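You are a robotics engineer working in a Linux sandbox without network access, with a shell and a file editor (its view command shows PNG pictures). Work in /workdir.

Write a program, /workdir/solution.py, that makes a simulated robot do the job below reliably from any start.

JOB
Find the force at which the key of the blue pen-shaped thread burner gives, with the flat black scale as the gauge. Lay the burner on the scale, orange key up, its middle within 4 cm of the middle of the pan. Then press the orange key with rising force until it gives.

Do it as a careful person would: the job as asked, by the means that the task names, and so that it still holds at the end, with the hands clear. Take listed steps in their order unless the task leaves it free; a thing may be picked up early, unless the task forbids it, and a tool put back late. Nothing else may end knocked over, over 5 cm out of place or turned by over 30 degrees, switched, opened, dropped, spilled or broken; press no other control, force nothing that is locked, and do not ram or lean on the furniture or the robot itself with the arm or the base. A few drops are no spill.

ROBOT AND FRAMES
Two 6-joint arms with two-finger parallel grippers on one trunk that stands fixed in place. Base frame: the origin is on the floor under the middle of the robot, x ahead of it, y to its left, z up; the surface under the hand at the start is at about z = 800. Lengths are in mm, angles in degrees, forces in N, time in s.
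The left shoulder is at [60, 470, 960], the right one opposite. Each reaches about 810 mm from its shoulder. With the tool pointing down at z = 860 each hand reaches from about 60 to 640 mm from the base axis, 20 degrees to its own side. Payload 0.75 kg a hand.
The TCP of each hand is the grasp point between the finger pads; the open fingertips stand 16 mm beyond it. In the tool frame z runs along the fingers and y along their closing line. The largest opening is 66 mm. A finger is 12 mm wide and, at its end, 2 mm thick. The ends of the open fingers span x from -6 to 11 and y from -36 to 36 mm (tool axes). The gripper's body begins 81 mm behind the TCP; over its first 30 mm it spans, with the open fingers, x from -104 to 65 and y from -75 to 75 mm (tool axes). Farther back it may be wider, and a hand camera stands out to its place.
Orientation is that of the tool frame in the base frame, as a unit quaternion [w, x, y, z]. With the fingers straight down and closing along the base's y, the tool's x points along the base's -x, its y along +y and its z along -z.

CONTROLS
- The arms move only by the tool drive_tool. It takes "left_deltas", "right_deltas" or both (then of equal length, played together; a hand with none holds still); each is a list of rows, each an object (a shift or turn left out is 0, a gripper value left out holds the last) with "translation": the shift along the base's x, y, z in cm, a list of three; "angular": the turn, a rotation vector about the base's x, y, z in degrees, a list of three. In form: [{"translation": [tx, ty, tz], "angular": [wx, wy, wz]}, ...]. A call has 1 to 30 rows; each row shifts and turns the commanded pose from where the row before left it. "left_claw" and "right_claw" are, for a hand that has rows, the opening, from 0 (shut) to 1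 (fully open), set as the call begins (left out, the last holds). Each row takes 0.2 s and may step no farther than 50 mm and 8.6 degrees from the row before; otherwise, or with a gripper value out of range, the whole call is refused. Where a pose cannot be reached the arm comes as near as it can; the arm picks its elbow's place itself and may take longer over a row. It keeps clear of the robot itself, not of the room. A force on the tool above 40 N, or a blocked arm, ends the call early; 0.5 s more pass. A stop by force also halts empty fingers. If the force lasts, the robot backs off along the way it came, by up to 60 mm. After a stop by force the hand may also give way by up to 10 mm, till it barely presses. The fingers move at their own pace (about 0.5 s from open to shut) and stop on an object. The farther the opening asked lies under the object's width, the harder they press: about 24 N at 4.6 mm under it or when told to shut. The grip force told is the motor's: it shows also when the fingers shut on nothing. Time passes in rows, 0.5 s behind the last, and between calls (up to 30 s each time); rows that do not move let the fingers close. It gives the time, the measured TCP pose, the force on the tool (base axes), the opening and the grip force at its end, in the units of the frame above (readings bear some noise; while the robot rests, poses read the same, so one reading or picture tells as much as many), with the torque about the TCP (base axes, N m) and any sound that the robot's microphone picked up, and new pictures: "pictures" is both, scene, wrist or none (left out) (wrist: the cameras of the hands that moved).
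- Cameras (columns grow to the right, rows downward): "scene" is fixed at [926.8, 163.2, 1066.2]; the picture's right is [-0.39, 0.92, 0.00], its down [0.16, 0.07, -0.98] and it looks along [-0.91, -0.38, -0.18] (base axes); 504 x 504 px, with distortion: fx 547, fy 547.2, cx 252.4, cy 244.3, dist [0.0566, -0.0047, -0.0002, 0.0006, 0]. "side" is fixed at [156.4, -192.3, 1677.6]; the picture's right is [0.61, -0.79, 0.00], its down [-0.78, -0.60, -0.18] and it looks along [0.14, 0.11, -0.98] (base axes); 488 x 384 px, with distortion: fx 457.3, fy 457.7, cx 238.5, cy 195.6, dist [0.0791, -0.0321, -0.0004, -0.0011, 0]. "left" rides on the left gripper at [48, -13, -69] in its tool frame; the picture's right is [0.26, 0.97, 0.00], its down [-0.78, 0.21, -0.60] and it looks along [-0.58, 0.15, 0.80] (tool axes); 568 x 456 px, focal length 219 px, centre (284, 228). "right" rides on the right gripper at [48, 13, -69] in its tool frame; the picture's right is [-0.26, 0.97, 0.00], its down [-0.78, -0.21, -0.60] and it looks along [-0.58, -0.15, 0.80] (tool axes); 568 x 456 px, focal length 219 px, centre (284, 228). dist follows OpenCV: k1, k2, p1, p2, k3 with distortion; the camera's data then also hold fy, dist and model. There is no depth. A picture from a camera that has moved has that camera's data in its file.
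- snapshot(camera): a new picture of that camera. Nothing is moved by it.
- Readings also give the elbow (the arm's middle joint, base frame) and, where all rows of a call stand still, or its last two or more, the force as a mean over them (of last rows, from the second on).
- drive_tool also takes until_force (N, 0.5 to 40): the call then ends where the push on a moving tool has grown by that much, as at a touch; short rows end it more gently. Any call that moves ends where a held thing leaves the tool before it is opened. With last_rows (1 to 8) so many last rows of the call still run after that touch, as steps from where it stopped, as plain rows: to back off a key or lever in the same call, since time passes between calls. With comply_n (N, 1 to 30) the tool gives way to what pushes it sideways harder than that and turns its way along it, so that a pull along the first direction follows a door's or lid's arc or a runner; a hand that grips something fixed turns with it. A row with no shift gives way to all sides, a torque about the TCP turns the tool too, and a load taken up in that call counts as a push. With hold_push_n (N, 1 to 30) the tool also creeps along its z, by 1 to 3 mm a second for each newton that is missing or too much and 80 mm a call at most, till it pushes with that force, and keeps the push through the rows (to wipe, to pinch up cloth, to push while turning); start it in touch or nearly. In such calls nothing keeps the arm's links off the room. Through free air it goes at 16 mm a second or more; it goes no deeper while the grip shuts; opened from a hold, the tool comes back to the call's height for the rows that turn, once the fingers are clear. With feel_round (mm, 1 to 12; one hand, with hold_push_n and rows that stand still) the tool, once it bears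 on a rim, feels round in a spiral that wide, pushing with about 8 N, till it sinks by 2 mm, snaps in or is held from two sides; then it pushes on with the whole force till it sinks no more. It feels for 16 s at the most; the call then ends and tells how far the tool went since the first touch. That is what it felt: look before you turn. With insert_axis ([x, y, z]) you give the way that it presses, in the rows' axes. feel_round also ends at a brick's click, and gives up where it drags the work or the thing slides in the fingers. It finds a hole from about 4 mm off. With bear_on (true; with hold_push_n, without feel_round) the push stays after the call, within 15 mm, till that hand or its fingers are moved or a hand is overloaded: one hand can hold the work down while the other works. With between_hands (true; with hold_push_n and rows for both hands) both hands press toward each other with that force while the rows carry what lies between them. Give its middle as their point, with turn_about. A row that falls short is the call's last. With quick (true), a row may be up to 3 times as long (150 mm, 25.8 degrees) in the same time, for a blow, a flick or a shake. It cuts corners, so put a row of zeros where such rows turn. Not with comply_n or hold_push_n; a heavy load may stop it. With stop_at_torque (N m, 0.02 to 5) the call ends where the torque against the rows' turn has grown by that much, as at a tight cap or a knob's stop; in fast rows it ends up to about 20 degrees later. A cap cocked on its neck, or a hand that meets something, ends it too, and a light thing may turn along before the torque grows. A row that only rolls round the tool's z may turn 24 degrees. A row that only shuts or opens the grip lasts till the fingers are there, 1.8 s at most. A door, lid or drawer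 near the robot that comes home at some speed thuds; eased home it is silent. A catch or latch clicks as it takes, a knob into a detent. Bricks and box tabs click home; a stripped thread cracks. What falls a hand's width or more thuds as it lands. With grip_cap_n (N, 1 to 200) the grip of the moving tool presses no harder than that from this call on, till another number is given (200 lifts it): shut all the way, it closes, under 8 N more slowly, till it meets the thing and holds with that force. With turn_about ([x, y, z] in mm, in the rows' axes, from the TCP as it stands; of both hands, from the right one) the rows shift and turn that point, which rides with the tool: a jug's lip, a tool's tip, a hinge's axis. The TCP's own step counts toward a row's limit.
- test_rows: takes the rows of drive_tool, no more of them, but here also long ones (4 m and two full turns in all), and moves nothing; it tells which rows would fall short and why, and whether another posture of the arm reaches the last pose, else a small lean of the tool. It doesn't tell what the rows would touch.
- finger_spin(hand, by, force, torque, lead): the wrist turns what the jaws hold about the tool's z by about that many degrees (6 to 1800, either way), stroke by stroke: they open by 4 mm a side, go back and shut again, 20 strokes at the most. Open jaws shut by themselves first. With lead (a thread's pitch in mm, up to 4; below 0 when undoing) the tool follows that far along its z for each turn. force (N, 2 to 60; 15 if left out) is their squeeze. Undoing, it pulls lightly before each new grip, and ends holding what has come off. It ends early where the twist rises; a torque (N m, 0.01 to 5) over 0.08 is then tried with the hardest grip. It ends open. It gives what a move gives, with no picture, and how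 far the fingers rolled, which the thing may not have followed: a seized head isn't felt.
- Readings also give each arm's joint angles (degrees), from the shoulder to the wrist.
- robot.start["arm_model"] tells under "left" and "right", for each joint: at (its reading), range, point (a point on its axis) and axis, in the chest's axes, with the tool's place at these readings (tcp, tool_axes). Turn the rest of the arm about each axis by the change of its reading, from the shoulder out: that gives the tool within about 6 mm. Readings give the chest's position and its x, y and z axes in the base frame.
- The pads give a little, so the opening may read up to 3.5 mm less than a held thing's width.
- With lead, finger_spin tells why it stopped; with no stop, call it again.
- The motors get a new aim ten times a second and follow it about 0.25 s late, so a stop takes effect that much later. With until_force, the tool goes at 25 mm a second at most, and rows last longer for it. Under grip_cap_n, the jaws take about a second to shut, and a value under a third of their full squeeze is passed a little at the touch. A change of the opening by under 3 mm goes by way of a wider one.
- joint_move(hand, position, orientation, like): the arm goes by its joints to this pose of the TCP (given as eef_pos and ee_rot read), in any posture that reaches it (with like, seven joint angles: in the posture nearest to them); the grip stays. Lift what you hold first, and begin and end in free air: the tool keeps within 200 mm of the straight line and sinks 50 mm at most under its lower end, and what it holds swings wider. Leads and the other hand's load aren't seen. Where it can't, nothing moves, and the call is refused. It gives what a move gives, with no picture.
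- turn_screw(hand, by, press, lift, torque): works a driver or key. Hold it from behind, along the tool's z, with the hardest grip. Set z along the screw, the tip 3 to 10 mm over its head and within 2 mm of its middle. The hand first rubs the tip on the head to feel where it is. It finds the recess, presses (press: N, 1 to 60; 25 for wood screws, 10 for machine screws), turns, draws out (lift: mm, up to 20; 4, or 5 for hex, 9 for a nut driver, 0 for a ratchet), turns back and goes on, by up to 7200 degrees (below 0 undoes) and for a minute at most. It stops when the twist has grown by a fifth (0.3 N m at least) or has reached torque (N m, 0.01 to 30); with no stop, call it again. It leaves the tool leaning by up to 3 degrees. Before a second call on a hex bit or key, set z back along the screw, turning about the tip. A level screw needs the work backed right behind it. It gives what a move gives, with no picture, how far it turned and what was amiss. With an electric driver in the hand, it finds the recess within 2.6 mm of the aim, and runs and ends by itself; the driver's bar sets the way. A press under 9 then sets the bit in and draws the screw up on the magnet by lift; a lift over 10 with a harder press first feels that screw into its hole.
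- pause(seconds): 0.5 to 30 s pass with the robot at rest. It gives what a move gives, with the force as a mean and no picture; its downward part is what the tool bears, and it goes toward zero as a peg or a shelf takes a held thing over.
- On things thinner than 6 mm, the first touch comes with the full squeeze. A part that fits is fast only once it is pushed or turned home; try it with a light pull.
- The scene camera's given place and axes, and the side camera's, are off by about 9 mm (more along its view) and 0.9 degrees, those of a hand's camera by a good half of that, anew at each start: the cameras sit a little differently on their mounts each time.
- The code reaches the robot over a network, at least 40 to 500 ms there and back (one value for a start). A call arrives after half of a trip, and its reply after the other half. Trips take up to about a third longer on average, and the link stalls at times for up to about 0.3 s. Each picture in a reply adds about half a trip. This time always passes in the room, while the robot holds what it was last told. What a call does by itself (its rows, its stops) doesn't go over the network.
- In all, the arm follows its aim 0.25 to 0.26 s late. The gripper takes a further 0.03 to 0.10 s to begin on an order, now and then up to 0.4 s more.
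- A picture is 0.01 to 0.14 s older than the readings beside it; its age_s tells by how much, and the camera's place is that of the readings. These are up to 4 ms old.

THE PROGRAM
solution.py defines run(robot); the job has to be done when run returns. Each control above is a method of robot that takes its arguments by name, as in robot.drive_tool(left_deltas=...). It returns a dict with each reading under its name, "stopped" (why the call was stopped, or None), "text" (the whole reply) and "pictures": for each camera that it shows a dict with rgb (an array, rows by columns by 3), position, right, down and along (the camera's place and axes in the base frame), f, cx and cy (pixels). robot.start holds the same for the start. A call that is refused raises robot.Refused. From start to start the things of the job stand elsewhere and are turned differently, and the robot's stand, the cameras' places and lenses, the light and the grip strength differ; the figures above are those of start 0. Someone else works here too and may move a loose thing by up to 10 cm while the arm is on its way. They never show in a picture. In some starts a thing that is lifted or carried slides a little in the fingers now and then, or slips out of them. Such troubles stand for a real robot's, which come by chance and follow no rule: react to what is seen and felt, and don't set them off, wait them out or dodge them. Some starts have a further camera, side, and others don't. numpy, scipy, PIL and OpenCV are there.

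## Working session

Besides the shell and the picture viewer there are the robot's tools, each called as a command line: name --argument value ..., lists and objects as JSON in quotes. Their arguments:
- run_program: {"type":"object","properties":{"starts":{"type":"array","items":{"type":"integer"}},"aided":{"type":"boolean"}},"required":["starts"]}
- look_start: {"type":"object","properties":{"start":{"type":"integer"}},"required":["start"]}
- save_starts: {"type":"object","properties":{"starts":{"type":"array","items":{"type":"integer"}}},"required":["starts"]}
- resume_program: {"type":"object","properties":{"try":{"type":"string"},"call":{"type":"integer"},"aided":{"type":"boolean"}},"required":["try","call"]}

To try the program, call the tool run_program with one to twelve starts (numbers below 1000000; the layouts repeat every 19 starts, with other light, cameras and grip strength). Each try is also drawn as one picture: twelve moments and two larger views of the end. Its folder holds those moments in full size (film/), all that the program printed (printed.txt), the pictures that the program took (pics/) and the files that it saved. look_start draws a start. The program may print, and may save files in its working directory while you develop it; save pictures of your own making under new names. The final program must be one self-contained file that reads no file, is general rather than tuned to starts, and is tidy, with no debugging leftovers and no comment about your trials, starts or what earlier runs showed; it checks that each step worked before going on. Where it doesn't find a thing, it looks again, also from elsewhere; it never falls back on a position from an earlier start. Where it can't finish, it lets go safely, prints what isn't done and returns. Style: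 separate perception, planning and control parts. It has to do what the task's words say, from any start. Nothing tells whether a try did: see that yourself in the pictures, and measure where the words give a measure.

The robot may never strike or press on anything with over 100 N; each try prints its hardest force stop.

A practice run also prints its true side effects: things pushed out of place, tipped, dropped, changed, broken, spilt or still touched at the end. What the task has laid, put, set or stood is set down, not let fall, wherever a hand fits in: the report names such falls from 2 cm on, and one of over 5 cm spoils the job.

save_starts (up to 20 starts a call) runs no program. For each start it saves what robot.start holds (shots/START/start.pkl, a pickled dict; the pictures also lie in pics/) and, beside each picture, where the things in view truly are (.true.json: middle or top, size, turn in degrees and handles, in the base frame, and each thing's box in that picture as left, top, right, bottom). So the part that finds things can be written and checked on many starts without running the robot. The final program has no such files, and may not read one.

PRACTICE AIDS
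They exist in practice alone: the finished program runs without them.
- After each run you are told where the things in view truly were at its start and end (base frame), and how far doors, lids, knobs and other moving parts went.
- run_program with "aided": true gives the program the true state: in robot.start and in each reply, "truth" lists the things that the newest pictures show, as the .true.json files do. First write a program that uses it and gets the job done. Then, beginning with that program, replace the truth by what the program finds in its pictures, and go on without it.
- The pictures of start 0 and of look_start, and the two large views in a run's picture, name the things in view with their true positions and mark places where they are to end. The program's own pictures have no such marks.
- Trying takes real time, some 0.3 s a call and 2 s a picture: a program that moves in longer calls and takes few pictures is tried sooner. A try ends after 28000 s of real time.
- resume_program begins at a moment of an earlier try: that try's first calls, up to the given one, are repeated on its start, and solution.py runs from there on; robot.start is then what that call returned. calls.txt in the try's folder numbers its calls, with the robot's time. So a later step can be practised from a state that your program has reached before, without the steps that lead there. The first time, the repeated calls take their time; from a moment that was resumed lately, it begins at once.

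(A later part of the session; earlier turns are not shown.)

View /tmp/g.png

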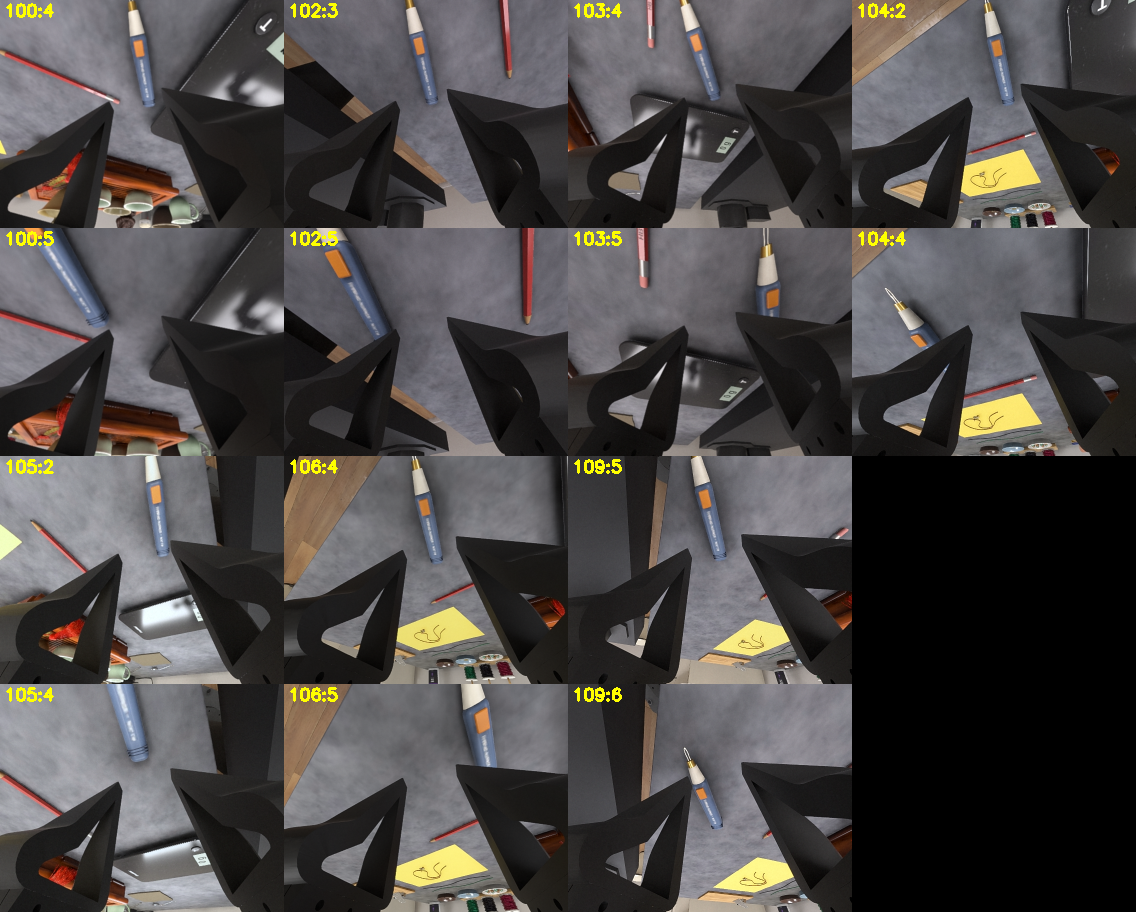

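run_program --starts '[110,111,112,113,114,115,116,117,118]'

```text
start 110: the program ran to its end; ended at 281 s after 166 calls; force stops 0; side effects: none; picture: runs/019_start110/film.png
truly, at the start (base frame, mm): thread burner middle [314.0, -88.0, 809.0], turned 9.0 degrees; tea scale pan top [368.0, 220.0, 818.0], turned -90.0 degrees; thread burner key middle [329.0, -85.0, 821.0], slid to -0.0 (shut 0.0, open 2.0); pencil middle [430.0, -20.0, 804.0], turned -90.0 degrees; fifth tassel lock tip middle [538.0, -41.0, 840.0], turned to 0.0 degrees (shut -80.0, open 80.0); third tassel lock tip middle [536.0, -26.0, 842.0], turned to 0.1 degrees (shut -80.0, open 80.0); fourth tassel lock tip middle [539.0, -34.0, 842.0], turned to 0.0 degrees (shut -80.0, open 80.0); second tassel lock tip middle [537.0, -19.0, 843.0], turned to 0.1 degrees (shut -80.0, open 80.0); first tassel lock tip middle [535.0, -11.0, 841.0], turned to 1.1 degrees (shut -80.0, open 80.0); fifth tassel lock middle [568.0, -41.0, 857.0], turned to -0.1 degrees (shut -80.0, open 80.0); fourth tassel lock middle [568.0, -37.0, 858.0], turned to -0.1 degrees (shut -80.0, open 80.0); third tassel lock middle [568.0, -32.0, 858.0], turned to -0.1 degrees (shut -80.0, open 80.0); second tassel lock middle [569.0, -28.0, 858.0], turned to -0.1 degrees (shut -80.0, open 80.0); tea scale tare button middle [264.0, 165.0, 819.0], slid to -0.0 (shut 0.0, open 2.0); tea scale middle [350.0, 220.0, 809.0], turned -90.0 degrees; tassel middle [595.0, -39.0, 858.0], turned to 0.0 degrees (shut -70.0, open 70.0)
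truly, at the end (base frame, mm): thread burner middle [357.0, 216.0, 827.0], turned -91.0 degrees; tea scale pan top [366.0, 216.0, 818.0], turned -90.0 degrees; thread burner key middle [357.0, 201.0, 839.0], slid to -0.0 (shut 0.0, open 2.0); tea scale middle [348.0, 216.0, 809.0], turned -90.0 degrees; tea scale tare button middle [262.0, 162.0, 819.0], slid to -0.0 (shut 0.0, open 2.0); filigree pendant middle [542.0, -376.0, 801.0], turned -52.0 degrees; tea cloth middle [563.0, 432.0, 803.0], its own corners [[485.0, 521.0, 804.0], [479.0, 354.0, 803.0], [637.0, 346.0, 803.0], [642.0, 513.0, 803.0]], 100% lying open; yellow paper sheet middle [585.0, -370.0, 800.0], its own corners [[480.0, -222.0, 801.0], [480.0, -519.0, 800.0], [690.0, -519.0, 800.0], [690.0, -222.0, 800.0]], 100% lying open; burgundy satin cord middle [592.0, -378.0, 802.0]; tea spoon middle [560.0, 580.0, 807.0], turned -4.0 degrees; tea cup middle [610.0, 145.0, 866.0], turned -90.0 degrees
truly, parts that move: thread burner key slides from 0 (shut) to 2 (open) mm: -0 at the start, -0 to 1.9 on the way, -0 at the end; fifth tassel lock tip turns from -80 (shut) to 80 (open) degrees: 0 at the start, 0 to 0 on the way, 0 at the end; third tassel lock tip turns from -80 (shut) to 80 (open) degrees: 0.1 at the start, 0.1 to 0.1 on the way, 0.1 at the end; fourth tassel lock tip turns from -80 (shut) to 80 (open) degrees: 0 at the start, 0 to 0 on the way, 0 at the end; second tassel lock tip turns from -80 (shut) to 80 (open) degrees: 0.1 at the start, 0.1 to 0.1 on the way, 0.1 at the end; first tassel lock tip turns from -80 (shut) to 80 (open) degrees: 1.1 at the start, 1.1 to 1.1 on the way, 1.1 at the end; fifth tassel lock turns from -80 (shut) to 80 (open) degrees: -0.1 at the start,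 -0.1 to -0.1 on the way, -0.1 at the end; fourth tassel lock turns from -80 (shut) to 80 (open) degrees: -0.1 at the start, -0.1 to -0.1 on the way, -0.1 at the end
Looking again, as the right arm was stopped (stopped in row 8 (right hand): the held thing left the tool; the commanded pose is now the measured one).
The key gives at about 1.44 N: between 144 g and 150 g on the scale, on top of the burner's own 48 g.

start 111: the program ran to its end; ended at 156 s after 116 calls; force stops 0; side effects: none; picture: runs/019_start111/film.png
truly, at the start (base frame, mm): thread burner middle [345.0, -133.0, 809.0], turned 36.0 degrees; tea scale pan top [366.0, 50.0, 818.0], turned -90.0 degrees; thread burner key middle [357.0, -125.0, 821.0], slid to -0.0 (shut 0.0, open 2.0); tea scale middle [348.0, 50.0, 809.0], turned -90.0 degrees; tea scale tare button middle [262.0, -5.0, 819.0], slid to -0.0 (shut 0.0, open 2.0); pencil middle [428.0, -190.0, 804.0], turned -90.0 degrees; fifth tassel lock tip middle [588.0, -141.0, 840.0], turned to 0.0 degrees (shut -80.0, open 80.0); third tassel lock tip middle [586.0, -126.0, 842.0], turned to 0.1 degrees (shut -80.0, open 80.0); fourth tassel lock tip middle [589.0, -134.0, 842.0], turned to 0.0 degrees (shut -80.0, open 80.0); second tassel lock tip middle [587.0, -119.0, 843.0], turned to 0.1 degrees (shut -80.0, open 80.0); first tassel lock tip middle [585.0, -111.0, 841.0], turned to 1.1 degrees (shut -80.0, open 80.0); fifth tassel lock middle [618.0, -141.0, 857.0], turned to -0.1 degrees (shut -80.0, open 80.0); fourth tassel lock middle [618.0, -137.0, 858.0], turned to -0.1 degrees (shut -80.0, open 80.0); third tassel lock middle [618.0, -132.0, 858.0], turned to -0.1 degrees (shut -80.0,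 open 80.0); second tassel lock middle [619.0, -128.0, 858.0], turned to -0.1 degrees (shut -80.0, open 80.0); first tassel lock middle [619.0, -123.0, 857.0], turned to -0.1 degrees (shut -80.0, open 80.0)
truly, at the end (base frame, mm): thread burner middle [350.0, 37.0, 827.0], turned 83.0 degrees; tea scale pan top [366.0, 50.0, 818.0], turned -90.0 degrees; thread burner key middle [352.0, 52.0, 839.0], slid to -0.0 (shut 0.0, open 2.0); pencil middle [428.0, -190.0, 804.0], turned -90.0 degrees; craft drawer middle [467.0, -450.0, 694.0], slid to 0.0 (shut 0.0, open 320.0); filigree pendant middle [592.0, -476.0, 801.0], turned -52.0 degrees; tea drawer middle [468.0, 350.0, 694.0], slid to 0.0 (shut 0.0, open 320.0); tea cloth middle [613.0, 332.0, 803.0], its own corners [[535.0, 421.0, 804.0], [529.0, 254.0, 803.0], [687.0, 246.0, 803.0], [692.0, 413.0, 803.0]], 100% lying open; tea scale middle [348.0, 50.0, 809.0], turned -90.0 degrees; yellow paper sheet middle [635.0, -470.0, 800.0], its own corners [[530.0, -322.0, 801.0], [530.0, -619.0, 800.0], [740.0, -619.0, 800.0], [740.0, -322.0, 800.0]], 100% lying open; tea spoon middle [610.0, 480.0, 807.0], turned -4.0 degrees; burgundy satin cord middle [642.0, -478.0, 802.0]; fifth tassel lock tip middle [588.0, -141.0, 840.0], turned to 0.0 degrees (shut -80.0, open 80.0); fourth tassel lock tip middle [589.0, -134.0, 842.0], turned to 0.0 degrees (shut -80.0, open 80.0); tea scale tare button middle [262.0, -5.0, 819.0], slid to -0.0 (shut 0.0, open 2.0); third tassel lock tip middle [586.0, -126.0, 842.0], turned to 0.1 degrees (shut -80.0, open 80.0)
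truly, parts that move: thread burner key slides from 0 (shut) to 2 (open) mm: -0 at the start, -0 to 2 on the way, -0 at the end; tea scale tare button slides from 0 (shut) to 2 (open) mm: -0 at the start, -0 to -0 on the way, -0 at the end; fifth tassel lock tip turns from -80 (shut) to 80 (open) degrees: 0 at the start, 0 to 0 on the way, 0 at the end; third tassel lock tip turns from -80 (shut) to 80 (open) degrees: 0.1 at the start, 0.1 to 0.1 on the way, 0.1 at the end; fourth tassel lock tip turns from -80 (shut) to 80 (open) degrees: 0 at the start, 0 to 0 on the way, 0 at the end; second tassel lock tip turns from -80 (shut) to 80 (open) degrees: 0.1 at the start, 0.1 to 0.1 on the way, 0.1 at the end; first tassel lock tip turns from -80 (shut) to 80 (open) degrees: 1.1 at the start, 1.1 to 1.1 on the way, 1.1 at the end; fifth tassel lock turns from -80 (shut) to 80 (open) degrees: -0.1 at the start, -0.1 to -0.1 on the way, -0.1 at the end
Looking again, as the burner has slid to the fingertips.
The key gives at about 1.44 N: between 144 g and 150 g on the scale, on top of the burner's own 48 g.

start 112: the program ran to its end; ended at 168 s after 107 calls; force stops 0; side effects: none; picture: runs/019_start112/film.png
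truly, at the start (base frame, mm): thread burner middle [303.0, -91.0, 809.0], turned -122.0 degrees; tea scale pan top [368.0, 163.0, 818.0], turned -90.0 degrees; thread burner key middle [296.0, -104.0, 821.0], slid to -0.0 (shut 0.0, open 2.0); tea scale middle [350.0, 163.0, 809.0], turned -90.0 degrees; tea scale tare button middle [264.0, 108.0, 819.0], slid to -0.0 (shut 0.0, open 2.0); pencil middle [430.0, -77.0, 804.0], turned -90.0 degrees; third tassel lock tip middle [536.0, -76.0, 842.0], turned to 0.1 degrees (shut -80.0, open 80.0); fifth tassel lock tip middle [538.0, -91.0, 840.0], turned to 0.0 degrees (shut -80.0, open 80.0); fourth tassel lock tip middle [539.0, -83.0, 842.0], turned to 0.0 degrees (shut -80.0, open 80.0); second tassel lock tip middle [537.0, -69.0, 843.0], turned to 0.1 degrees (shut -80.0, open 80.0); first tassel lock tip middle [535.0, -61.0, 841.0], turned to 1.1 degrees (shut -80.0, open 80.0); fifth tassel lock middle [568.0, -91.0, 857.0], turned to -0.1 degrees (shut -80.0, open 80.0); fourth tassel lock middle [568.0, -87.0, 858.0], turned to -0.1 degrees (shut -80.0, open 80.0); third tassel lock middle [568.0, -82.0, 858.0], turned to -0.1 degrees (shut -80.0, open 80.0); second tassel lock middle [569.0, -77.0, 858.0], turned to -0.1 degrees (shut -80.0, open 80.0); tea cup middle [610.0, 95.0, 866.0], turned -90.0 degrees
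truly, at the end (base frame, mm): thread burner middle [362.0, 160.0, 827.0], turned -91.0 degrees; tea scale pan top [368.0, 163.0, 818.0], turned -90.0 degrees; thread burner key middle [362.0, 146.0, 839.0], slid to -0.0 (shut 0.0, open 2.0); tea scale middle [350.0, 163.0, 809.0], turned -90.0 degrees; filigree pendant middle [543.0, -426.0, 801.0], turned -52.0 degrees; tea cloth middle [563.0, 382.0, 803.0], its own corners [[485.0, 471.0, 804.0], [479.0, 304.0, 803.0], [637.0, 296.0, 803.0], [642.0, 464.0, 803.0]], 100% lying open; tea scale tare button middle [264.0, 108.0, 819.0], slid to -0.0 (shut 0.0, open 2.0); yellow paper sheet middle [585.0, -420.0, 800.0], its own corners [[480.0, -272.0, 801.0], [480.0, -568.0, 800.0], [690.0, -568.0, 800.0], [690.0, -272.0, 800.0]], 100% lying open; burgundy satin cord middle [592.0, -428.0, 802.0]; tea spoon middle [560.0, 530.0, 807.0], turned -4.0 degrees; pencil middle [430.0, -77.0, 804.0], turned -90.0 degrees; fifth tassel lock tip middle [538.0, -91.0, 840.0], turned to 0.0 degrees (shut -80.0, open 80.0); fourth tassel lock tip middle [539.0, -83.0, 842.0], turned to 0.0 degrees (shut -80.0, open 80.0); third tassel lock tip middle [536.0, -76.0, 842.0], turned to 0.1 degrees (shut -80.0, open 80.0); second tassel lock tip middle [537.0, -69.0, 843.0], turned to 0.1 degrees (shut -80.0, open 80.0); first tassel lock tip middle [535.0, -61.0, 841.0], turned to 1.1 degrees (shut -80.0, open 80.0)
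truly, parts that move: thread burner key slides from 0 (shut) to 2 (open) mm: -0 at the start, -0 to 1.8 on the way, -0 at the end; tea scale tare button slides from 0 (shut) to 2 (open) mm: -0 at the start, -0 to -0 on the way, -0 at the end; third tassel lock tip turns from -80 (shut) to 80 (open) degrees: 0.1 at the start, 0.1 to 0.1 on the way, 0.1 at the end; fifth tassel lock tip turns from -80 (shut) to 80 (open) degrees: 0 at the start, 0 to 0 on the way, 0 at the end; fourth tassel lock tip turns from -80 (shut) to 80 (open) degrees: 0 at the start, 0 to 0 on the way, 0 at the end; second tassel lock tip turns from -80 (shut) to 80 (open) degrees: 0.1 at the start, 0.1 to 0.1 on the way, 0.1 at the end; first tassel lock tip turns from -80 (shut) to 80 (open) degrees: 1.1 at the start, 1.1 to 1.1 on the way, 1.1 at the end; fifth tassel lock turns from -80 (shut) to 80 (open) degrees: -0.1 at the start, -0.1 to -0.1 on the way, -0.1 at the end
Looking again, as the burner does not lie as it did.
The key gives at about 1.39 N: between 138 g and 146 g on the scale, on top of the burner's own 48 g.

start 113: the program ran to its end; ended at 127 s after 94 calls; force stops 0; side effects: none; picture: runs/019_start113/film.png
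truly, at the start (base frame, mm): thread burner middle [269.0, -214.0, 809.0], turned -102.0 degrees; tea scale pan top [368.0, -20.0, 818.0], turned -90.0 degrees; thread burner key middle [266.0, -229.0, 821.0], slid to -0.0 (shut 0.0, open 2.0); tea scale tare button middle [264.0, -75.0, 819.0], slid to -0.0 (shut 0.0, open 2.0); tea scale middle [350.0, -20.0, 809.0], turned -90.0 degrees; first tassel lock tip middle [535.0, -61.0, 841.0], turned to 1.1 degrees (shut -80.0, open 80.0); third tassel lock tip middle [536.0, -76.0, 842.0], turned to 0.1 degrees (shut -80.0, open 80.0); second tassel lock tip middle [537.0, -69.0, 843.0], turned to 0.1 degrees (shut -80.0, open 80.0); fourth tassel lock tip middle [539.0, -83.0, 842.0], turned to 0.0 degrees (shut -80.0, open 80.0); fifth tassel lock tip middle [538.0, -91.0, 840.0], turned to 0.0 degrees (shut -80.0, open 80.0); filigree pendant middle [543.0, -426.0, 801.0], turned -52.0 degrees; pencil middle [430.0, -260.0, 804.0], turned -90.0 degrees; third tassel lock middle [568.0, -82.0, 858.0], turned to -0.1 degrees (shut -80.0, open 80.0); second tassel lock middle [569.0, -77.0, 858.0], turned to -0.1 degrees (shut -80.0, open 80.0); first tassel lock middle [569.0, -73.0, 857.0], turned to -0.1 degrees (shut -80.0, open 80.0); fourth tassel lock middle [568.0, -87.0, 858.0], turned to -0.1 degrees (shut -80.0, open 80.0)
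truly, at the end (base frame, mm): thread burner middle [361.0, -17.0, 827.0], turned 91.0 degrees; tea scale pan top [368.0, -20.0, 818.0], turned -90.0 degrees; thread burner key middle [361.0, -2.0, 839.0], slid to -0.0 (shut 0.0, open 2.0); pencil middle [430.0, -260.0, 804.0], turned -90.0 degrees; filigree pendant middle [543.0, -426.0, 801.0], turned -52.0 degrees; tea cloth middle [563.0, 382.0, 803.0], its own corners [[485.0, 471.0, 804.0], [479.0, 304.0, 803.0], [637.0, 296.0, 803.0], [642.0, 464.0, 803.0]], 100% lying open; yellow paper sheet middle [585.0, -420.0, 800.0], its own corners [[480.0, -272.0, 801.0], [480.0, -568.0, 800.0], [690.0, -568.0, 800.0], [690.0, -272.0, 800.0]], 100% lying open; burgundy satin cord middle [592.0, -428.0, 802.0]; tea scale tare button middle [264.0, -75.0, 819.0], slid to -0.0 (shut 0.0, open 2.0); tea spoon middle [560.0, 530.0, 807.0], turned -4.0 degrees; fifth tassel lock tip middle [538.0, -91.0, 840.0], turned to 0.0 degrees (shut -80.0, open 80.0); tea scale middle [350.0, -20.0, 809.0], turned -90.0 degrees; fourth tassel lock tip middle [539.0, -83.0, 842.0], turned to 0.0 degrees (shut -80.0, open 80.0); third tassel lock tip middle [536.0, -76.0, 842.0], turned to 0.1 degrees (shut -80.0, open 80.0); fifth tassel lock middle [568.0, -91.0, 857.0], turned to -0.1 degrees (shut -80.0, open 80.0); fourth tassel lock middle [568.0, -87.0, 858.0], turned to -0.1 degrees (shut -80.0, open 80.0)
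truly, parts that move: thread burner key slides from 0 (shut) to 2 (open) mm: -0 at the start, -0 to 1.9 on the way, -0 at the end; tea scale tare button slides from 0 (shut) to 2 (open) mm: -0 at the start, -0 to -0 on the way, -0 at the end; first tassel lock tip turns from -80 (shut) to 80 (open) degrees: 1.1 at the start, 1.1 to 1.1 on the way, 1.1 at the end; third tassel lock tip turns from -80 (shut) to 80 (open) degrees: 0.1 at the start, 0.1 to 0.1 on the way, 0.1 at the end; second tassel lock tip turns from -80 (shut) to 80 (open) degrees: 0.1 at the start, 0.1 to 0.1 on the way, 0.1 at the end; fourth tassel lock tip turns from -80 (shut) to 80 (open) degrees: 0 at the start, 0 to 0 on the way, 0 at the end; fifth tassel lock tip turns from -80 (shut) to 80 (open) degrees: 0 at the start, 0 to 0 on the way, 0 at the end; third tassel lock turns from -80 (shut) to 80 (open) degrees: -0.1 at the start, -0.1 to -0.1 on the way, -0.1 at the end
The key gives at about 1.44 N: between 143 g and 150 g on the scale, on top of the burner's own 48 g.

start 114: the program ran to its end; ended at 154 s after 102 calls; force stops 0; side effects: none; picture: runs/019_start114/film.png
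truly, at the start (base frame, mm): thread burner middle [331.0, -183.0, 809.0], turned -29.0 degrees; tea scale pan top [368.0, 52.0, 818.0], turned -90.0 degrees; thread burner key middle [344.0, -190.0, 821.0], slid to -0.0 (shut 0.0, open 2.0); tea scale middle [350.0, 52.0, 809.0], turned -90.0 degrees; tea scale tare button middle [264.0, -3.0, 819.0], slid to -0.0 (shut 0.0, open 2.0); first tassel lock tip middle [535.0, -61.0, 841.0], turned to 1.1 degrees (shut -80.0, open 80.0); second tassel lock tip middle [537.0, -69.0, 843.0], turned to 0.1 degrees (shut -80.0, open 80.0); third tassel lock tip middle [536.0, -76.0, 842.0], turned to 0.1 degrees (shut -80.0, open 80.0); fourth tassel lock tip middle [539.0, -84.0, 842.0], turned to 0.0 degrees (shut -80.0, open 80.0); fifth tassel lock tip middle [538.0, -91.0, 840.0], turned to 0.0 degrees (shut -80.0, open 80.0); first tassel lock middle [569.0, -73.0, 857.0], turned to -0.1 degrees (shut -80.0, open 80.0); second tassel lock middle [569.0, -78.0, 858.0], turned to -0.1 degrees (shut -80.0, open 80.0); third tassel lock middle [568.0, -82.0, 858.0], turned to -0.1 degrees (shut -80.0, open 80.0); fourth tassel lock middle [568.0, -87.0, 858.0], turned to -0.1 degrees (shut -80.0, open 80.0); fifth tassel lock middle [568.0, -91.0, 857.0], turned to -0.1 degrees (shut -80.0, open 80.0); pencil middle [430.0, -188.0, 804.0], turned -90.0 degrees
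truly, at the end (base frame, mm): thread burner middle [366.0, 51.0, 827.0], turned -91.0 degrees; tea scale pan top [368.0, 52.0, 818.0], turned -90.0 degrees; thread burner key middle [366.0, 37.0, 839.0], slid to -0.0 (shut 0.0, open 2.0); pencil middle [430.0, -188.0, 804.0], turned -90.0 degrees; filigree pendant middle [542.0, -426.0, 801.0], turned -52.0 degrees; tea cloth middle [563.0, 382.0, 803.0], its own corners [[485.0, 471.0, 804.0], [479.0, 304.0, 803.0], [637.0, 296.0, 803.0], [642.0, 463.0, 803.0]], 100% lying open; yellow paper sheet middle [585.0, -420.0, 800.0], its own corners [[480.0, -272.0, 801.0], [480.0, -569.0, 800.0], [690.0, -569.0, 800.0], [690.0, -272.0, 800.0]], 100% lying open; burgundy satin cord middle [592.0, -428.0, 802.0]; tea spoon middle [560.0, 530.0, 807.0], turned -4.0 degrees; tea scale middle [350.0, 52.0, 809.0], turned -90.0 degrees; fifth tassel lock tip middle [538.0, -91.0, 840.0], turned to 0.0 degrees (shut -80.0, open 80.0); fourth tassel lock tip middle [539.0, -84.0, 842.0], turned to 0.0 degrees (shut -80.0, open 80.0); third tassel lock tip middle [536.0, -76.0, 842.0], turned to 0.1 degrees (shut -80.0, open 80.0); tea scale tare button middle [264.0, -3.0, 819.0], slid to -0.0 (shut 0.0, open 2.0); fifth tassel lock middle [568.0, -91.0, 857.0], turned to -0.1 degrees (shut -80.0, open 80.0); second tassel lock tip middle [537.0, -69.0, 843.0], turned to 0.1 degrees (shut -80.0, open 80.0)
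truly, parts that move: thread burner key slides from 0 (shut) to 2 (open) mm: -0 at the start, -0 to 2 on the way, -0 at the end; tea scale tare button slides from 0 (shut) to 2 (open) mm: -0 at the start, -0 to -0 on the way, -0 at the end; first tassel lock tip turns from -80 (shut) to 80 (open) degrees: 1.1 at the start, 1.1 to 1.1 on the way, 1.1 at the end; second tassel lock tip turns from -80 (shut) to 80 (open) degrees: 0.1 at the start, 0.1 to 0.1 on the way, 0.1 at the end; third tassel lock tip turns from -80 (shut) to 80 (open) degrees: 0.1 at the start, 0.1 to 0.1 on the way, 0.1 at the end; fourth tassel lock tip turns from -80 (shut) to 80 (open) degrees: 0 at the start, 0 to 0 on the way, 0 at the end; fifth tassel lock tip turns from -80 (shut) to 80 (open) degrees: 0 at the start, 0 to 0 on the way, 0 at the end; first tassel lock turns from -80 (shut) to 80 (open) degrees: -0.1 at the start, -0.1 to -0.1 on the way, -0.1 at the end
The key gives at about 1.38 N: between 138 g and 144 g on the scale, on top of the burner's own 48 g.

start 115: the program ran to its end; ended at 192 s after 104 calls; force stops 0; side effects: none; picture: runs/019_start115/film.png
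truly, at the start (base frame, mm): thread burner middle [396.0, -77.0, 809.0], turned -58.0 degrees; tea scale pan top [415.0, 100.0, 818.0], turned -90.0 degrees; thread burner key middle [403.0, -90.0, 821.0], slid to -0.0 (shut 0.0, open 2.0); tea scale tare button middle [311.0, 45.0, 819.0], slid to -0.0 (shut 0.0, open 2.0); tea scale middle [397.0, 100.0, 809.0], turned -90.0 degrees; pencil middle [477.0, -140.0, 804.0], turned -90.0 degrees; fifth tassel lock tip middle [538.0, -91.0, 840.0], turned to 0.0 degrees (shut -80.0, open 80.0); third tassel lock tip middle [536.0, -76.0, 842.0], turned to 0.1 degrees (shut -80.0, open 80.0); fourth tassel lock tip middle [539.0, -84.0, 842.0], turned to 0.0 degrees (shut -80.0, open 80.0); second tassel lock tip middle [537.0, -69.0, 843.0], turned to 0.1 degrees (shut -80.0, open 80.0); first tassel lock tip middle [535.0, -61.0, 841.0], turned to 1.1 degrees (shut -80.0, open 80.0); fifth tassel lock middle [568.0, -91.0, 857.0], turned to -0.1 degrees (shut -80.0, open 80.0); fourth tassel lock middle [568.0, -87.0, 858.0], turned to -0.1 degrees (shut -80.0, open 80.0); third tassel lock middle [568.0, -82.0, 858.0], turned to -0.1 degrees (shut -80.0, open 80.0); tea cup middle [610.0, 95.0, 866.0], turned -90.0 degrees; second tassel lock middle [569.0, -78.0, 858.0], turned to -0.1 degrees (shut -80.0, open 80.0)
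truly, at the end (base frame, mm): thread burner middle [408.0, 100.0, 827.0], turned -91.0 degrees; tea scale pan top [415.0, 100.0, 818.0], turned -90.0 degrees; thread burner key middle [407.0, 86.0, 839.0], slid to -0.0 (shut 0.0, open 2.0); filigree pendant middle [542.0, -426.0, 801.0], turned -52.0 degrees; tea cloth middle [563.0, 382.0, 803.0], its own corners [[485.0, 471.0, 804.0], [479.0, 304.0, 803.0], [637.0, 296.0, 803.0], [642.0, 463.0, 803.0]], 100% lying open; yellow paper sheet middle [585.0, -420.0, 800.0], its own corners [[480.0, -272.0, 801.0], [480.0, -569.0, 800.0], [690.0, -569.0, 800.0], [690.0, -272.0, 800.0]], 100% lying open; tea scale middle [397.0, 100.0, 809.0], turned -90.0 degrees; pencil middle [477.0, -140.0, 804.0], turned -90.0 degrees; burgundy satin cord middle [592.0, -428.0, 802.0]; tea spoon middle [560.0, 530.0, 807.0], turned -4.0 degrees; tea scale tare button middle [311.0, 45.0, 819.0], slid to -0.0 (shut 0.0, open 2.0); fifth tassel lock tip middle [538.0, -91.0, 840.0], turned to 0.0 degrees (shut -80.0, open 80.0); fourth tassel lock tip middle [539.0, -84.0, 842.0], turned to 0.0 degrees (shut -80.0, open 80.0); third tassel lock tip middle [536.0, -76.0, 842.0], turned to 0.1 degrees (shut -80.0, open 80.0); fifth tassel lock middle [568.0, -91.0, 857.0], turned to -0.1 degrees (shut -80.0, open 80.0); second tassel lock tip middle [537.0, -69.0, 843.0], turned to 0.1 degrees (shut -80.0, open 80.0)
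truly, parts that move: thread burner key slides from 0 (shut) to 2 (open) mm: -0 at the start, -0 to 2 on the way, -0 at the end; tea scale tare button slides from 0 (shut) to 2 (open) mm: -0 at the start, -0 to -0 on the way, -0 at the end; fifth tassel lock tip turns from -80 (shut) to 80 (open) degrees: 0 at the start, 0 to 0 on the way, 0 at the end; third tassel lock tip turns from -80 (shut) to 80 (open) degrees: 0.1 at the start, 0.1 to 0.1 on the way, 0.1 at the end; fourth tassel lock tip turns from -80 (shut) to 80 (open) degrees: 0 at the start, 0 to 0 on the way, 0 at the end; second tassel lock tip turns from -80 (shut) to 80 (open) degrees: 0.1 at the start, 0.1 to 0.1 on the way, 0.1 at the end; first tassel lock tip turns from -80 (shut) to 80 (open) degrees: 1.1 at the start, 1.1 to 1.1 on the way, 1.1 at the end; fifth tassel lock turns from -80 (shut) to 80 (open) degrees: -0.1 at the start, -0.1 to -0.1 on the way, -0.1 at the end
The key gives at about 1.44 N: between 142 g and 151 g on the scale, on top of the burner's own 48 g.

start 116: the program ran to its end; ended at 118 s after 86 calls; force stops 0; side effects: none; picture: runs/019_start116/film.png
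truly, at the start (base frame, mm): thread burner middle [260.0, -354.0, 809.0], turned 177.0 degrees; tea scale pan top [368.0, -37.0, 818.0], turned -90.0 degrees; thread burner key middle [245.0, -353.0, 821.0], slid to -0.0 (shut 0.0, open 2.0); tea scale tare button middle [264.0, -92.0, 819.0], slid to -0.0 (shut 0.0, open 2.0); tea scale middle [350.0, -37.0, 809.0], turned -90.0 degrees; first tassel lock tip middle [535.0, -61.0, 841.0], turned to 1.1 degrees (shut -80.0, open 80.0); second tassel lock tip middle [537.0, -69.0, 843.0], turned to 0.1 degrees (shut -80.0, open 80.0); third tassel lock tip middle [536.0, -76.0, 842.0], turned to 0.1 degrees (shut -80.0, open 80.0); fourth tassel lock tip middle [539.0, -83.0, 842.0], turned to 0.0 degrees (shut -80.0, open 80.0); fifth tassel lock tip middle [538.0, -91.0, 840.0], turned to 0.0 degrees (shut -80.0, open 80.0); pencil middle [430.0, -277.0, 804.0], turned -90.0 degrees; pendant bead middle [533.0, -414.0, 805.0], turned to -0.6 degrees (shut -80.0, open 80.0); third tassel lock middle [568.0, -82.0, 858.0], turned to -0.1 degrees (shut -80.0, open 80.0); second tassel lock middle [569.0, -77.0, 858.0], turned to -0.1 degrees (shut -80.0, open 80.0); first tassel lock middle [569.0, -73.0, 857.0], turned to -0.1 degrees (shut -80.0, open 80.0); fourth tassel lock middle [568.0, -87.0, 858.0], turned to -0.1 degrees (shut -80.0, open 80.0)
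truly, at the end (base frame, mm): thread burner middle [366.0, -36.0, 827.0], turned 91.0 degrees; tea scale pan top [368.0, -37.0, 818.0], turned -90.0 degrees; thread burner key middle [366.0, -21.0, 839.0], slid to -0.0 (shut 0.0, open 2.0); pencil middle [430.0, -277.0, 804.0], turned -90.0 degrees; pendant bead middle [533.0, -414.0, 805.0], turned to -0.6 degrees (shut -80.0, open 80.0); filigree pendant middle [543.0, -426.0, 801.0], turned -52.0 degrees; tea cloth middle [563.0, 382.0, 803.0], its own corners [[485.0, 471.0, 804.0], [479.0, 304.0, 803.0], [637.0, 296.0, 803.0], [642.0, 464.0, 803.0]], 100% lying open; yellow paper sheet middle [585.0, -420.0, 800.0], its own corners [[480.0, -272.0, 801.0], [480.0, -568.0, 800.0], [690.0, -568.0, 800.0], [690.0, -272.0, 800.0]], 100% lying open; tea scale tare button middle [264.0, -92.0, 819.0], slid to -0.0 (shut 0.0, open 2.0); burgundy satin cord middle [592.0, -428.0, 802.0]; tea scale middle [350.0, -37.0, 809.0], turned -90.0 degrees; fifth tassel lock tip middle [538.0, -91.0, 840.0], turned to 0.0 degrees (shut -80.0, open 80.0); fourth tassel lock tip middle [539.0, -83.0, 842.0], turned to 0.0 degrees (shut -80.0, open 80.0); third tassel lock tip middle [536.0, -76.0, 842.0], turned to 0.1 degrees (shut -80.0, open 80.0); fifth tassel lock middle [568.0, -91.0, 857.0], turned to -0.1 degrees (shut -80.0, open 80.0); fourth tassel lock middle [568.0, -87.0, 858.0], turned to -0.1 degrees (shut -80.0, open 80.0)
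truly, parts that move: thread burner key slides from 0 (shut) to 2 (open) mm: -0 at the start, -0 to 1.8 on the way, -0 at the end; tea scale tare button slides from 0 (shut) to 2 (open) mm: -0 at the start, -0 to -0 on the way, -0 at the end; first tassel lock tip turns from -80 (shut) to 80 (open) degrees: 1.1 at the start, 1.1 to 1.1 on the way, 1.1 at the end; second tassel lock tip turns from -80 (shut) to 80 (open) degrees: 0.1 at the start, 0.1 to 0.1 on the way, 0.1 at the end; third tassel lock tip turns from -80 (shut) to 80 (open) degrees: 0.1 at the start, 0.1 to 0.1 on the way, 0.1 at the end; fourth tassel lock tip turns from -80 (shut) to 80 (open) degrees: 0 at the start, 0 to 0 on the way, 0 at the end; fifth tassel lock tip turns from -80 (shut) to 80 (open) degrees: 0 at the start, 0 to 0 on the way, 0 at the end; pendant bead turns from -80 (shut) to 80 (open) degrees: -0.6 at the start, -0.6 to -0.6 on the way, -0.6 at the end
The key gives at about 1.42 N: between 135 g and 154 g on the scale, on top of the burner's own 48 g.

start 117: the program ran to its end; ended at 179 s after 117 calls; force stops 0; side effects: none; picture: runs/019_start117/film.png
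truly, at the start (base frame, mm): thread burner middle [259.0, -347.0, 809.0], turned 130.0 degrees; tea scale pan top [368.0, -40.0, 818.0], turned -90.0 degrees; thread burner key middle [250.0, -336.0, 821.0], slid to -0.0 (shut 0.0, open 2.0); tea scale tare button middle [264.0, -95.0, 819.0], slid to -0.0 (shut 0.0, open 2.0); tea scale middle [350.0, -40.0, 809.0], turned -90.0 degrees; pencil middle [430.0, -280.0, 804.0], turned -90.0 degrees; first tassel lock tip middle [535.0, -61.0, 841.0], turned to 1.1 degrees (shut -80.0, open 80.0); second tassel lock tip middle [537.0, -69.0, 843.0], turned to 0.1 degrees (shut -80.0, open 80.0); third tassel lock tip middle [536.0, -76.0, 842.0], turned to 0.1 degrees (shut -80.0, open 80.0); fourth tassel lock tip middle [539.0, -84.0, 842.0], turned to 0.0 degrees (shut -80.0, open 80.0); fifth tassel lock tip middle [538.0, -91.0, 840.0], turned to 0.0 degrees (shut -80.0, open 80.0); second tassel lock middle [569.0, -78.0, 858.0], turned to -0.1 degrees (shut -80.0, open 80.0); first tassel lock middle [569.0, -73.0, 857.0], turned to -0.1 degrees (shut -80.0, open 80.0); third tassel lock middle [568.0, -82.0, 858.0], turned to -0.1 degrees (shut -80.0, open 80.0); fourth tassel lock middle [568.0, -87.0, 858.0], turned to -0.1 degrees (shut -80.0, open 80.0); fifth tassel lock middle [568.0, -91.0, 857.0], turned to -0.1 degrees (shut -80.0, open 80.0)
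truly, at the end (base frame, mm): thread burner middle [376.0, -33.0, 827.0], turned -150.0 degrees; tea scale pan top [368.0, -40.0, 818.0], turned -90.0 degrees; thread burner key middle [363.0, -40.0, 839.0], slid to -0.0 (shut 0.0, open 2.0); pencil middle [430.0, -280.0, 804.0], turned -90.0 degrees; filigree pendant middle [542.0, -426.0, 801.0], turned -52.0 degrees; tea cloth middle [563.0, 382.0, 803.0], its own corners [[485.0, 471.0, 804.0], [479.0, 304.0, 803.0], [637.0, 296.0, 803.0], [642.0, 463.0, 803.0]], 100% lying open; tea scale tare button middle [264.0, -95.0, 819.0], slid to -0.0 (shut 0.0, open 2.0); yellow paper sheet middle [585.0, -420.0, 800.0], its own corners [[480.0, -272.0, 801.0], [480.0, -569.0, 800.0], [690.0, -569.0, 800.0], [690.0, -272.0, 800.0]], 100% lying open; burgundy satin cord middle [592.0, -428.0, 802.0]; tea scale middle [350.0, -40.0, 809.0], turned -90.0 degrees; fifth tassel lock tip middle [538.0, -91.0, 840.0], turned to 0.0 degrees (shut -80.0, open 80.0); fourth tassel lock tip middle [539.0, -84.0, 842.0], turned to 0.0 degrees (shut -80.0, open 80.0); third tassel lock tip middle [536.0, -76.0, 842.0], turned to 0.1 degrees (shut -80.0, open 80.0); fifth tassel lock middle [568.0, -91.0, 857.0], turned to -0.1 degrees (shut -80.0, open 80.0); fourth tassel lock middle [568.0, -87.0, 858.0], turned to -0.1 degrees (shut -80.0, open 80.0); second tassel lock tip middle [537.0, -69.0, 843.0], turned to 0.1 degrees (shut -80.0, open 80.0)
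truly, parts that move: thread burner key slides from 0 (shut) to 2 (open) mm: -0 at the start, -0 to 1.9 on the way, -0 at the end; tea scale tare button slides from 0 (shut) to 2 (open) mm: -0 at the start, -0 to -0 on the way, -0 at the end; first tassel lock tip turns from -80 (shut) to 80 (open) degrees: 1.1 at the start, 1.1 to 1.1 on the way, 1.1 at the end; second tassel lock tip turns from -80 (shut) to 80 (open) degrees: 0.1 at the start, 0.1 to 0.1 on the way, 0.1 at the end; third tassel lock tip turns from -80 (shut) to 80 (open) degrees: 0.1 at the start, 0.1 to 0.1 on the way, 0.1 at the end; fourth tassel lock tip turns from -80 (shut) to 80 (open) degrees: 0 at the start, 0 to 0 on the way, 0 at the end; fifth tassel lock tip turns from -80 (shut) to 80 (open) degrees: 0 at the start, 0 to 0 on the way, 0 at the end; second tassel lock turns from -80 (shut) to 80 (open) degrees: -0.1 at the start, -0.1 to -0.1 on the way, -0.1 at the end
Looking again, as the right arm was stopped (stopped in row 5 (right hand): the held thing left the tool; the commanded pose is now the measured one).
The key gives at about 1.41 N: between 142 g and 146 g on the scale, on top of the burner's own 48 g.

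start 118: the program ran to its end; ended at 146 s after 97 calls; force stops 0; side effects: none; picture: runs/019_start118/film.png
truly, at the start (base frame, mm): thread burner middle [265.0, -62.0, 809.0], turned 175.0 degrees; tea scale pan top [368.0, 141.0, 818.0], turned -90.0 degrees; thread burner key middle [250.0, -61.0, 821.0], slid to -0.0 (shut 0.0, open 2.0); tea scale middle [350.0, 141.0, 809.0], turned -90.0 degrees; tea scale tare button middle [264.0, 86.0, 819.0], slid to -0.0 (shut 0.0, open 2.0); pencil middle [430.0, -99.0, 804.0], turned -90.0 degrees; fifth tassel lock tip middle [538.0, -91.0, 840.0], turned to 0.0 degrees (shut -80.0, open 80.0); third tassel lock tip middle [536.0, -76.0, 842.0], turned to 0.1 degrees (shut -80.0, open 80.0); fourth tassel lock tip middle [539.0, -84.0, 842.0], turned to 0.0 degrees (shut -80.0, open 80.0); second tassel lock tip middle [537.0, -69.0, 843.0], turned to 0.1 degrees (shut -80.0, open 80.0); first tassel lock tip middle [535.0, -61.0, 841.0], turned to 1.1 degrees (shut -80.0, open 80.0); fifth tassel lock middle [568.0, -91.0, 857.0], turned to -0.1 degrees (shut -80.0, open 80.0); fourth tassel lock middle [568.0, -87.0, 858.0], turned to -0.1 degrees (shut -80.0, open 80.0); third tassel lock middle [568.0, -82.0, 858.0], turned to -0.1 degrees (shut -80.0, open 80.0); second tassel lock middle [569.0, -78.0, 858.0], turned to -0.1 degrees (shut -80.0, open 80.0); first tassel lock middle [569.0, -73.0, 857.0], turned to -0.1 degrees (shut -80.0, open 80.0)
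truly, at the end (base frame, mm): thread burner middle [364.0, 137.0, 827.0], turned -90.0 degrees; tea scale pan top [368.0, 141.0, 818.0], turned -90.0 degrees; thread burner key middle [363.0, 122.0, 839.0], slid to -0.0 (shut 0.0, open 2.0); tea scale middle [350.0, 141.0, 809.0], turned -90.0 degrees; filigree pendant middle [542.0, -426.0, 801.0], turned -52.0 degrees; craft drawer middle [417.0, -400.0, 694.0], slid to 0.0 (shut 0.0, open 320.0); tea cloth middle [563.0, 382.0, 803.0], its own corners [[485.0, 471.0, 804.0], [479.0, 304.0, 803.0], [637.0, 296.0, 803.0], [642.0, 463.0, 803.0]], 100% lying open; tea drawer middle [418.0, 400.0, 694.0], slid to 0.0 (shut 0.0, open 320.0); yellow paper sheet middle [585.0, -420.0, 800.0], its own corners [[480.0, -272.0, 801.0], [480.0, -569.0, 800.0], [690.0, -569.0, 800.0], [690.0, -272.0, 800.0]], 100% lying open; tea scale tare button middle [264.0, 86.0, 819.0], slid to -0.0 (shut 0.0, open 2.0); burgundy satin cord middle [592.0, -428.0, 802.0]; tea spoon middle [560.0, 530.0, 807.0], turned -4.0 degrees; pencil middle [430.0, -99.0, 804.0], turned -90.0 degrees; fifth tassel lock tip middle [538.0, -91.0, 840.0], turned to 0.0 degrees (shut -80.0, open 80.0); fourth tassel lock tip middle [539.0, -84.0, 842.0], turned to 0.0 degrees (shut -80.0, open 80.0); third tassel lock tip middle [536.0, -76.0, 842.0], turned to 0.1 degrees (shut -80.0, open 80.0)
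truly, parts that move: thread burner key slides from 0 (shut) to 2 (open) mm: -0 at the start, -0 to 1.9 on the way, -0 at the end; tea scale tare button slides from 0 (shut) to 2 (open) mm: -0 at the start, -0 to -0 on the way, -0 at the end; fifth tassel lock tip turns from -80 (shut) to 80 (open) degrees: 0 at the start, 0 to 0 on the way, 0 at the end; third tassel lock tip turns from -80 (shut) to 80 (open) degrees: 0.1 at the start, 0.1 to 0.1 on the way, 0.1 at the end; fourth tassel lock tip turns from -80 (shut) to 80 (open) degrees: 0 at the start, 0 to 0 on the way, 0 at the end; second tassel lock tip turns from -80 (shut) to 80 (open) degrees: 0.1 at the start, 0.1 to 0.1 on the way, 0.1 at the end; first tassel lock tip turns from -80 (shut) to 80 (open) degrees: 1.1 at the start, 1.1 to 1.1 on the way, 1.1 at the end; fifth tassel lock turns from -80 (shut) to 80 (open) degrees: -0.1 at the start, -0.1 to -0.1 on the way, -0.1 at the end
Looking again, as the burner has slid to the fingertips.
The key gives at about 1.44 N: between 144 g and 150 g on the scale, on top of the burner's own 48 g.
```

View /workdir/runs/019_start110/film.png

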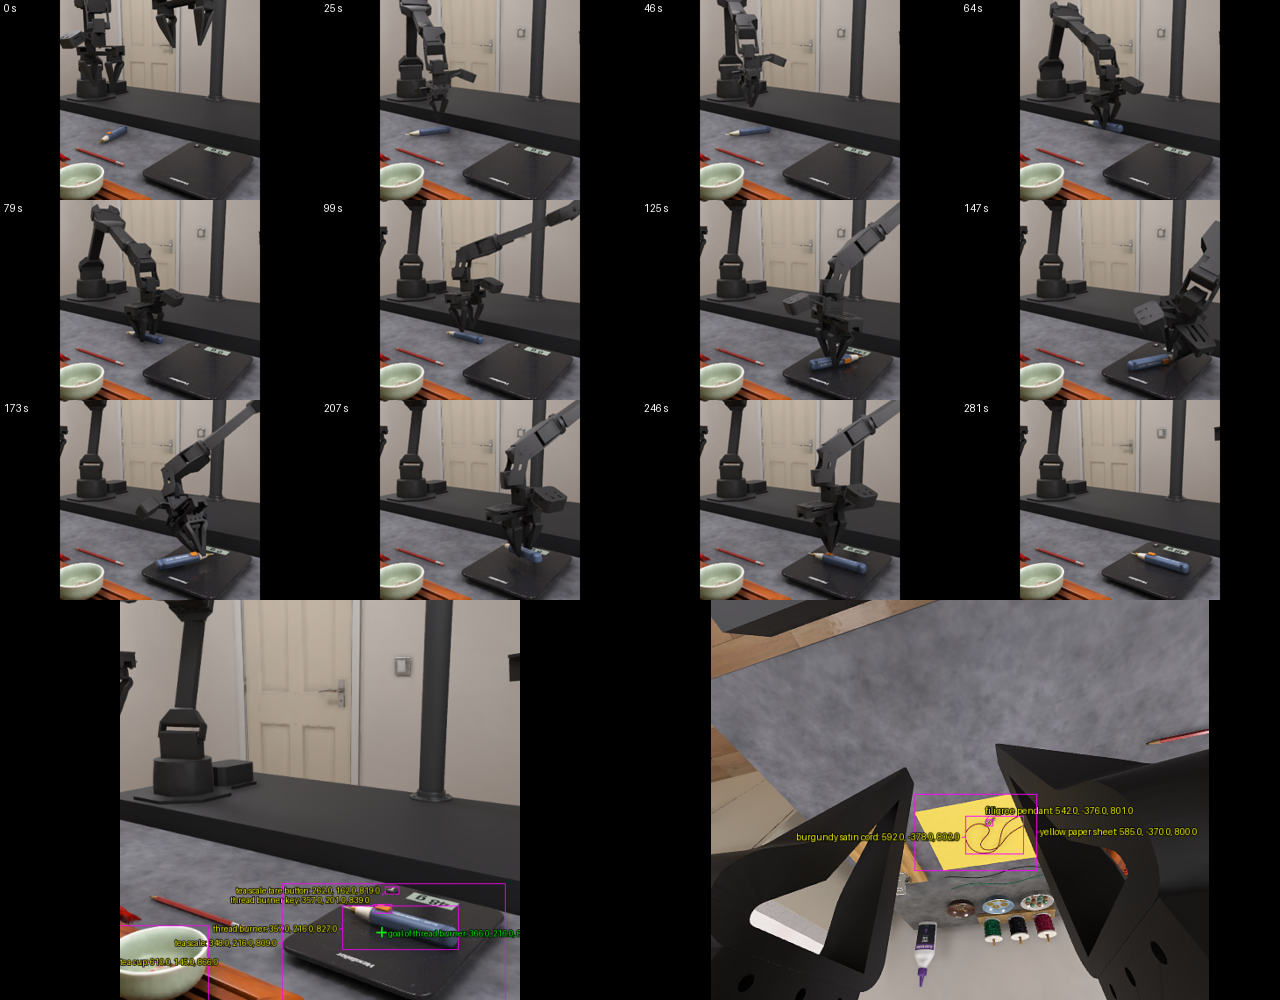

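```bash
cd /workdir/runs; python - <<'E'
import cv2,numpy as np,glob
ims=[]
for d in sorted(glob.glob('018_*')+glob.glob('019_*')):
    im=cv2.imread(sorted(glob.glob(d+'/film/11_*'))[0]); im=cv2.resize(im,(250,250),interpolation=cv2.INTER_AREA)
    cv2.putText(im,d[-3:],(4,16),0,.55,(0,255,255),2); ims.append(im)
ims.append(np.zeros_like(ims[0]))
cv2.imwrite('/tmp/g.png',np.vstack([np.hstack(ims[k:k+5]) for k in range(0,20,5)]))
E
cmp /workdir/solution.py 019_start118/solution.py && cmp /workdir/solution.py 018_start100/solution.py && echo same; grep -c -E "open\(|pickle|truth|imwrite" /workdir/solution.py; cat 01[89]_*/printed.txt | cut -c1-75 | sed 's/stopped in row.*//; s/N: between.*//' | sort | uniq -c
```

```text
same
0
      8 Looking again, as the burner does not lie as it did.
      4 Looking again, as the burner has slid to the fingertips.
      1 Looking again, as the fingers did not get round the burner.
      1 Looking again, as the left arm was stopped (
      3 Looking again, as the right arm was stopped (
      1 The key gives at about 1.37 
      3 The key gives at about 1.38 
      1 The key gives at about 1.39 
      1 The key gives at about 1.40 
      2 The key gives at about 1.41 
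      1 The key gives at about 1.42 
      1 The key gives at about 1.43 
      9 The key gives at about 1.44 
```

View /tmp/g.png

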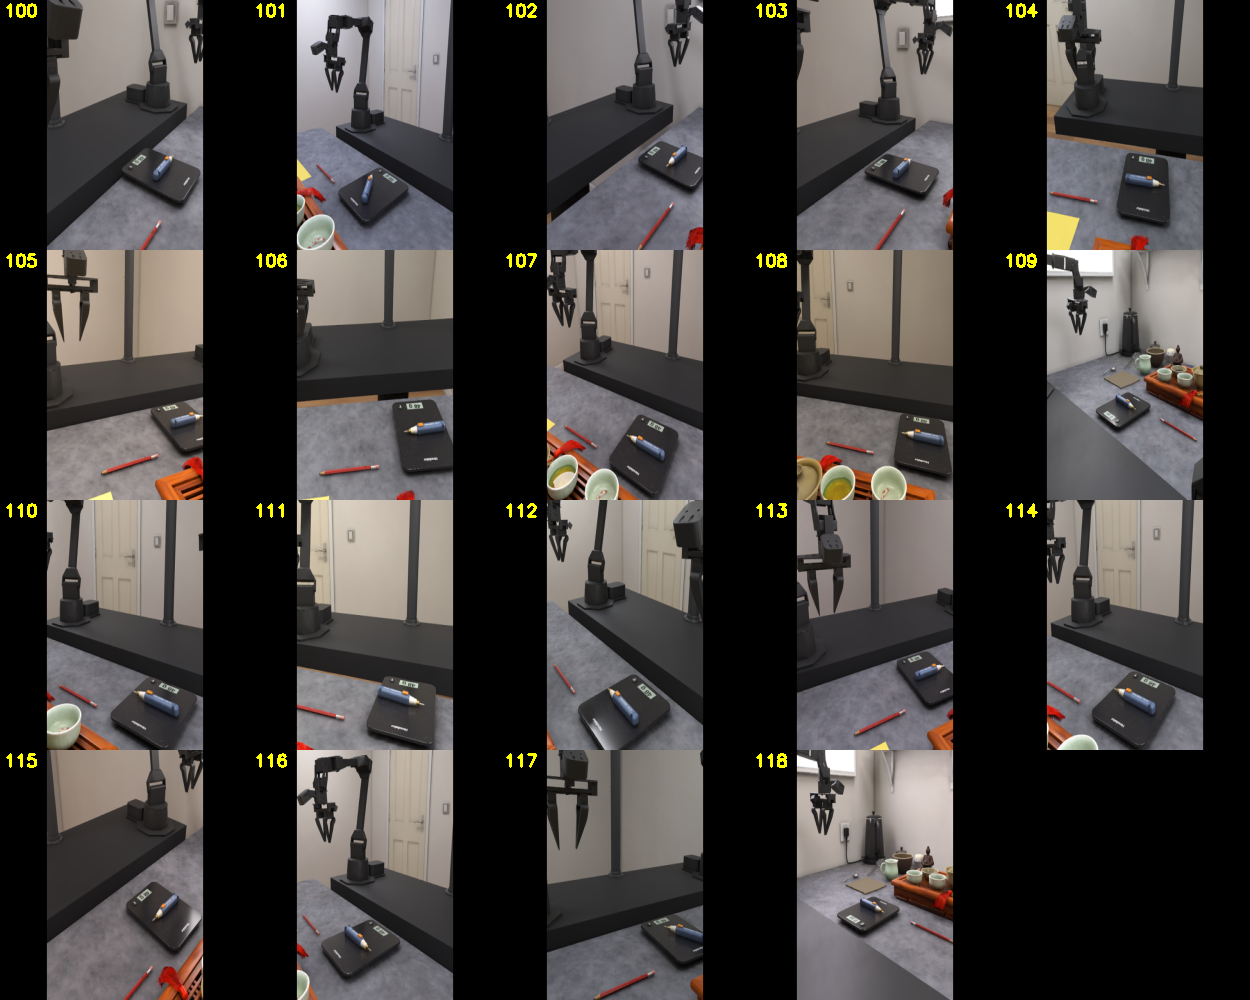

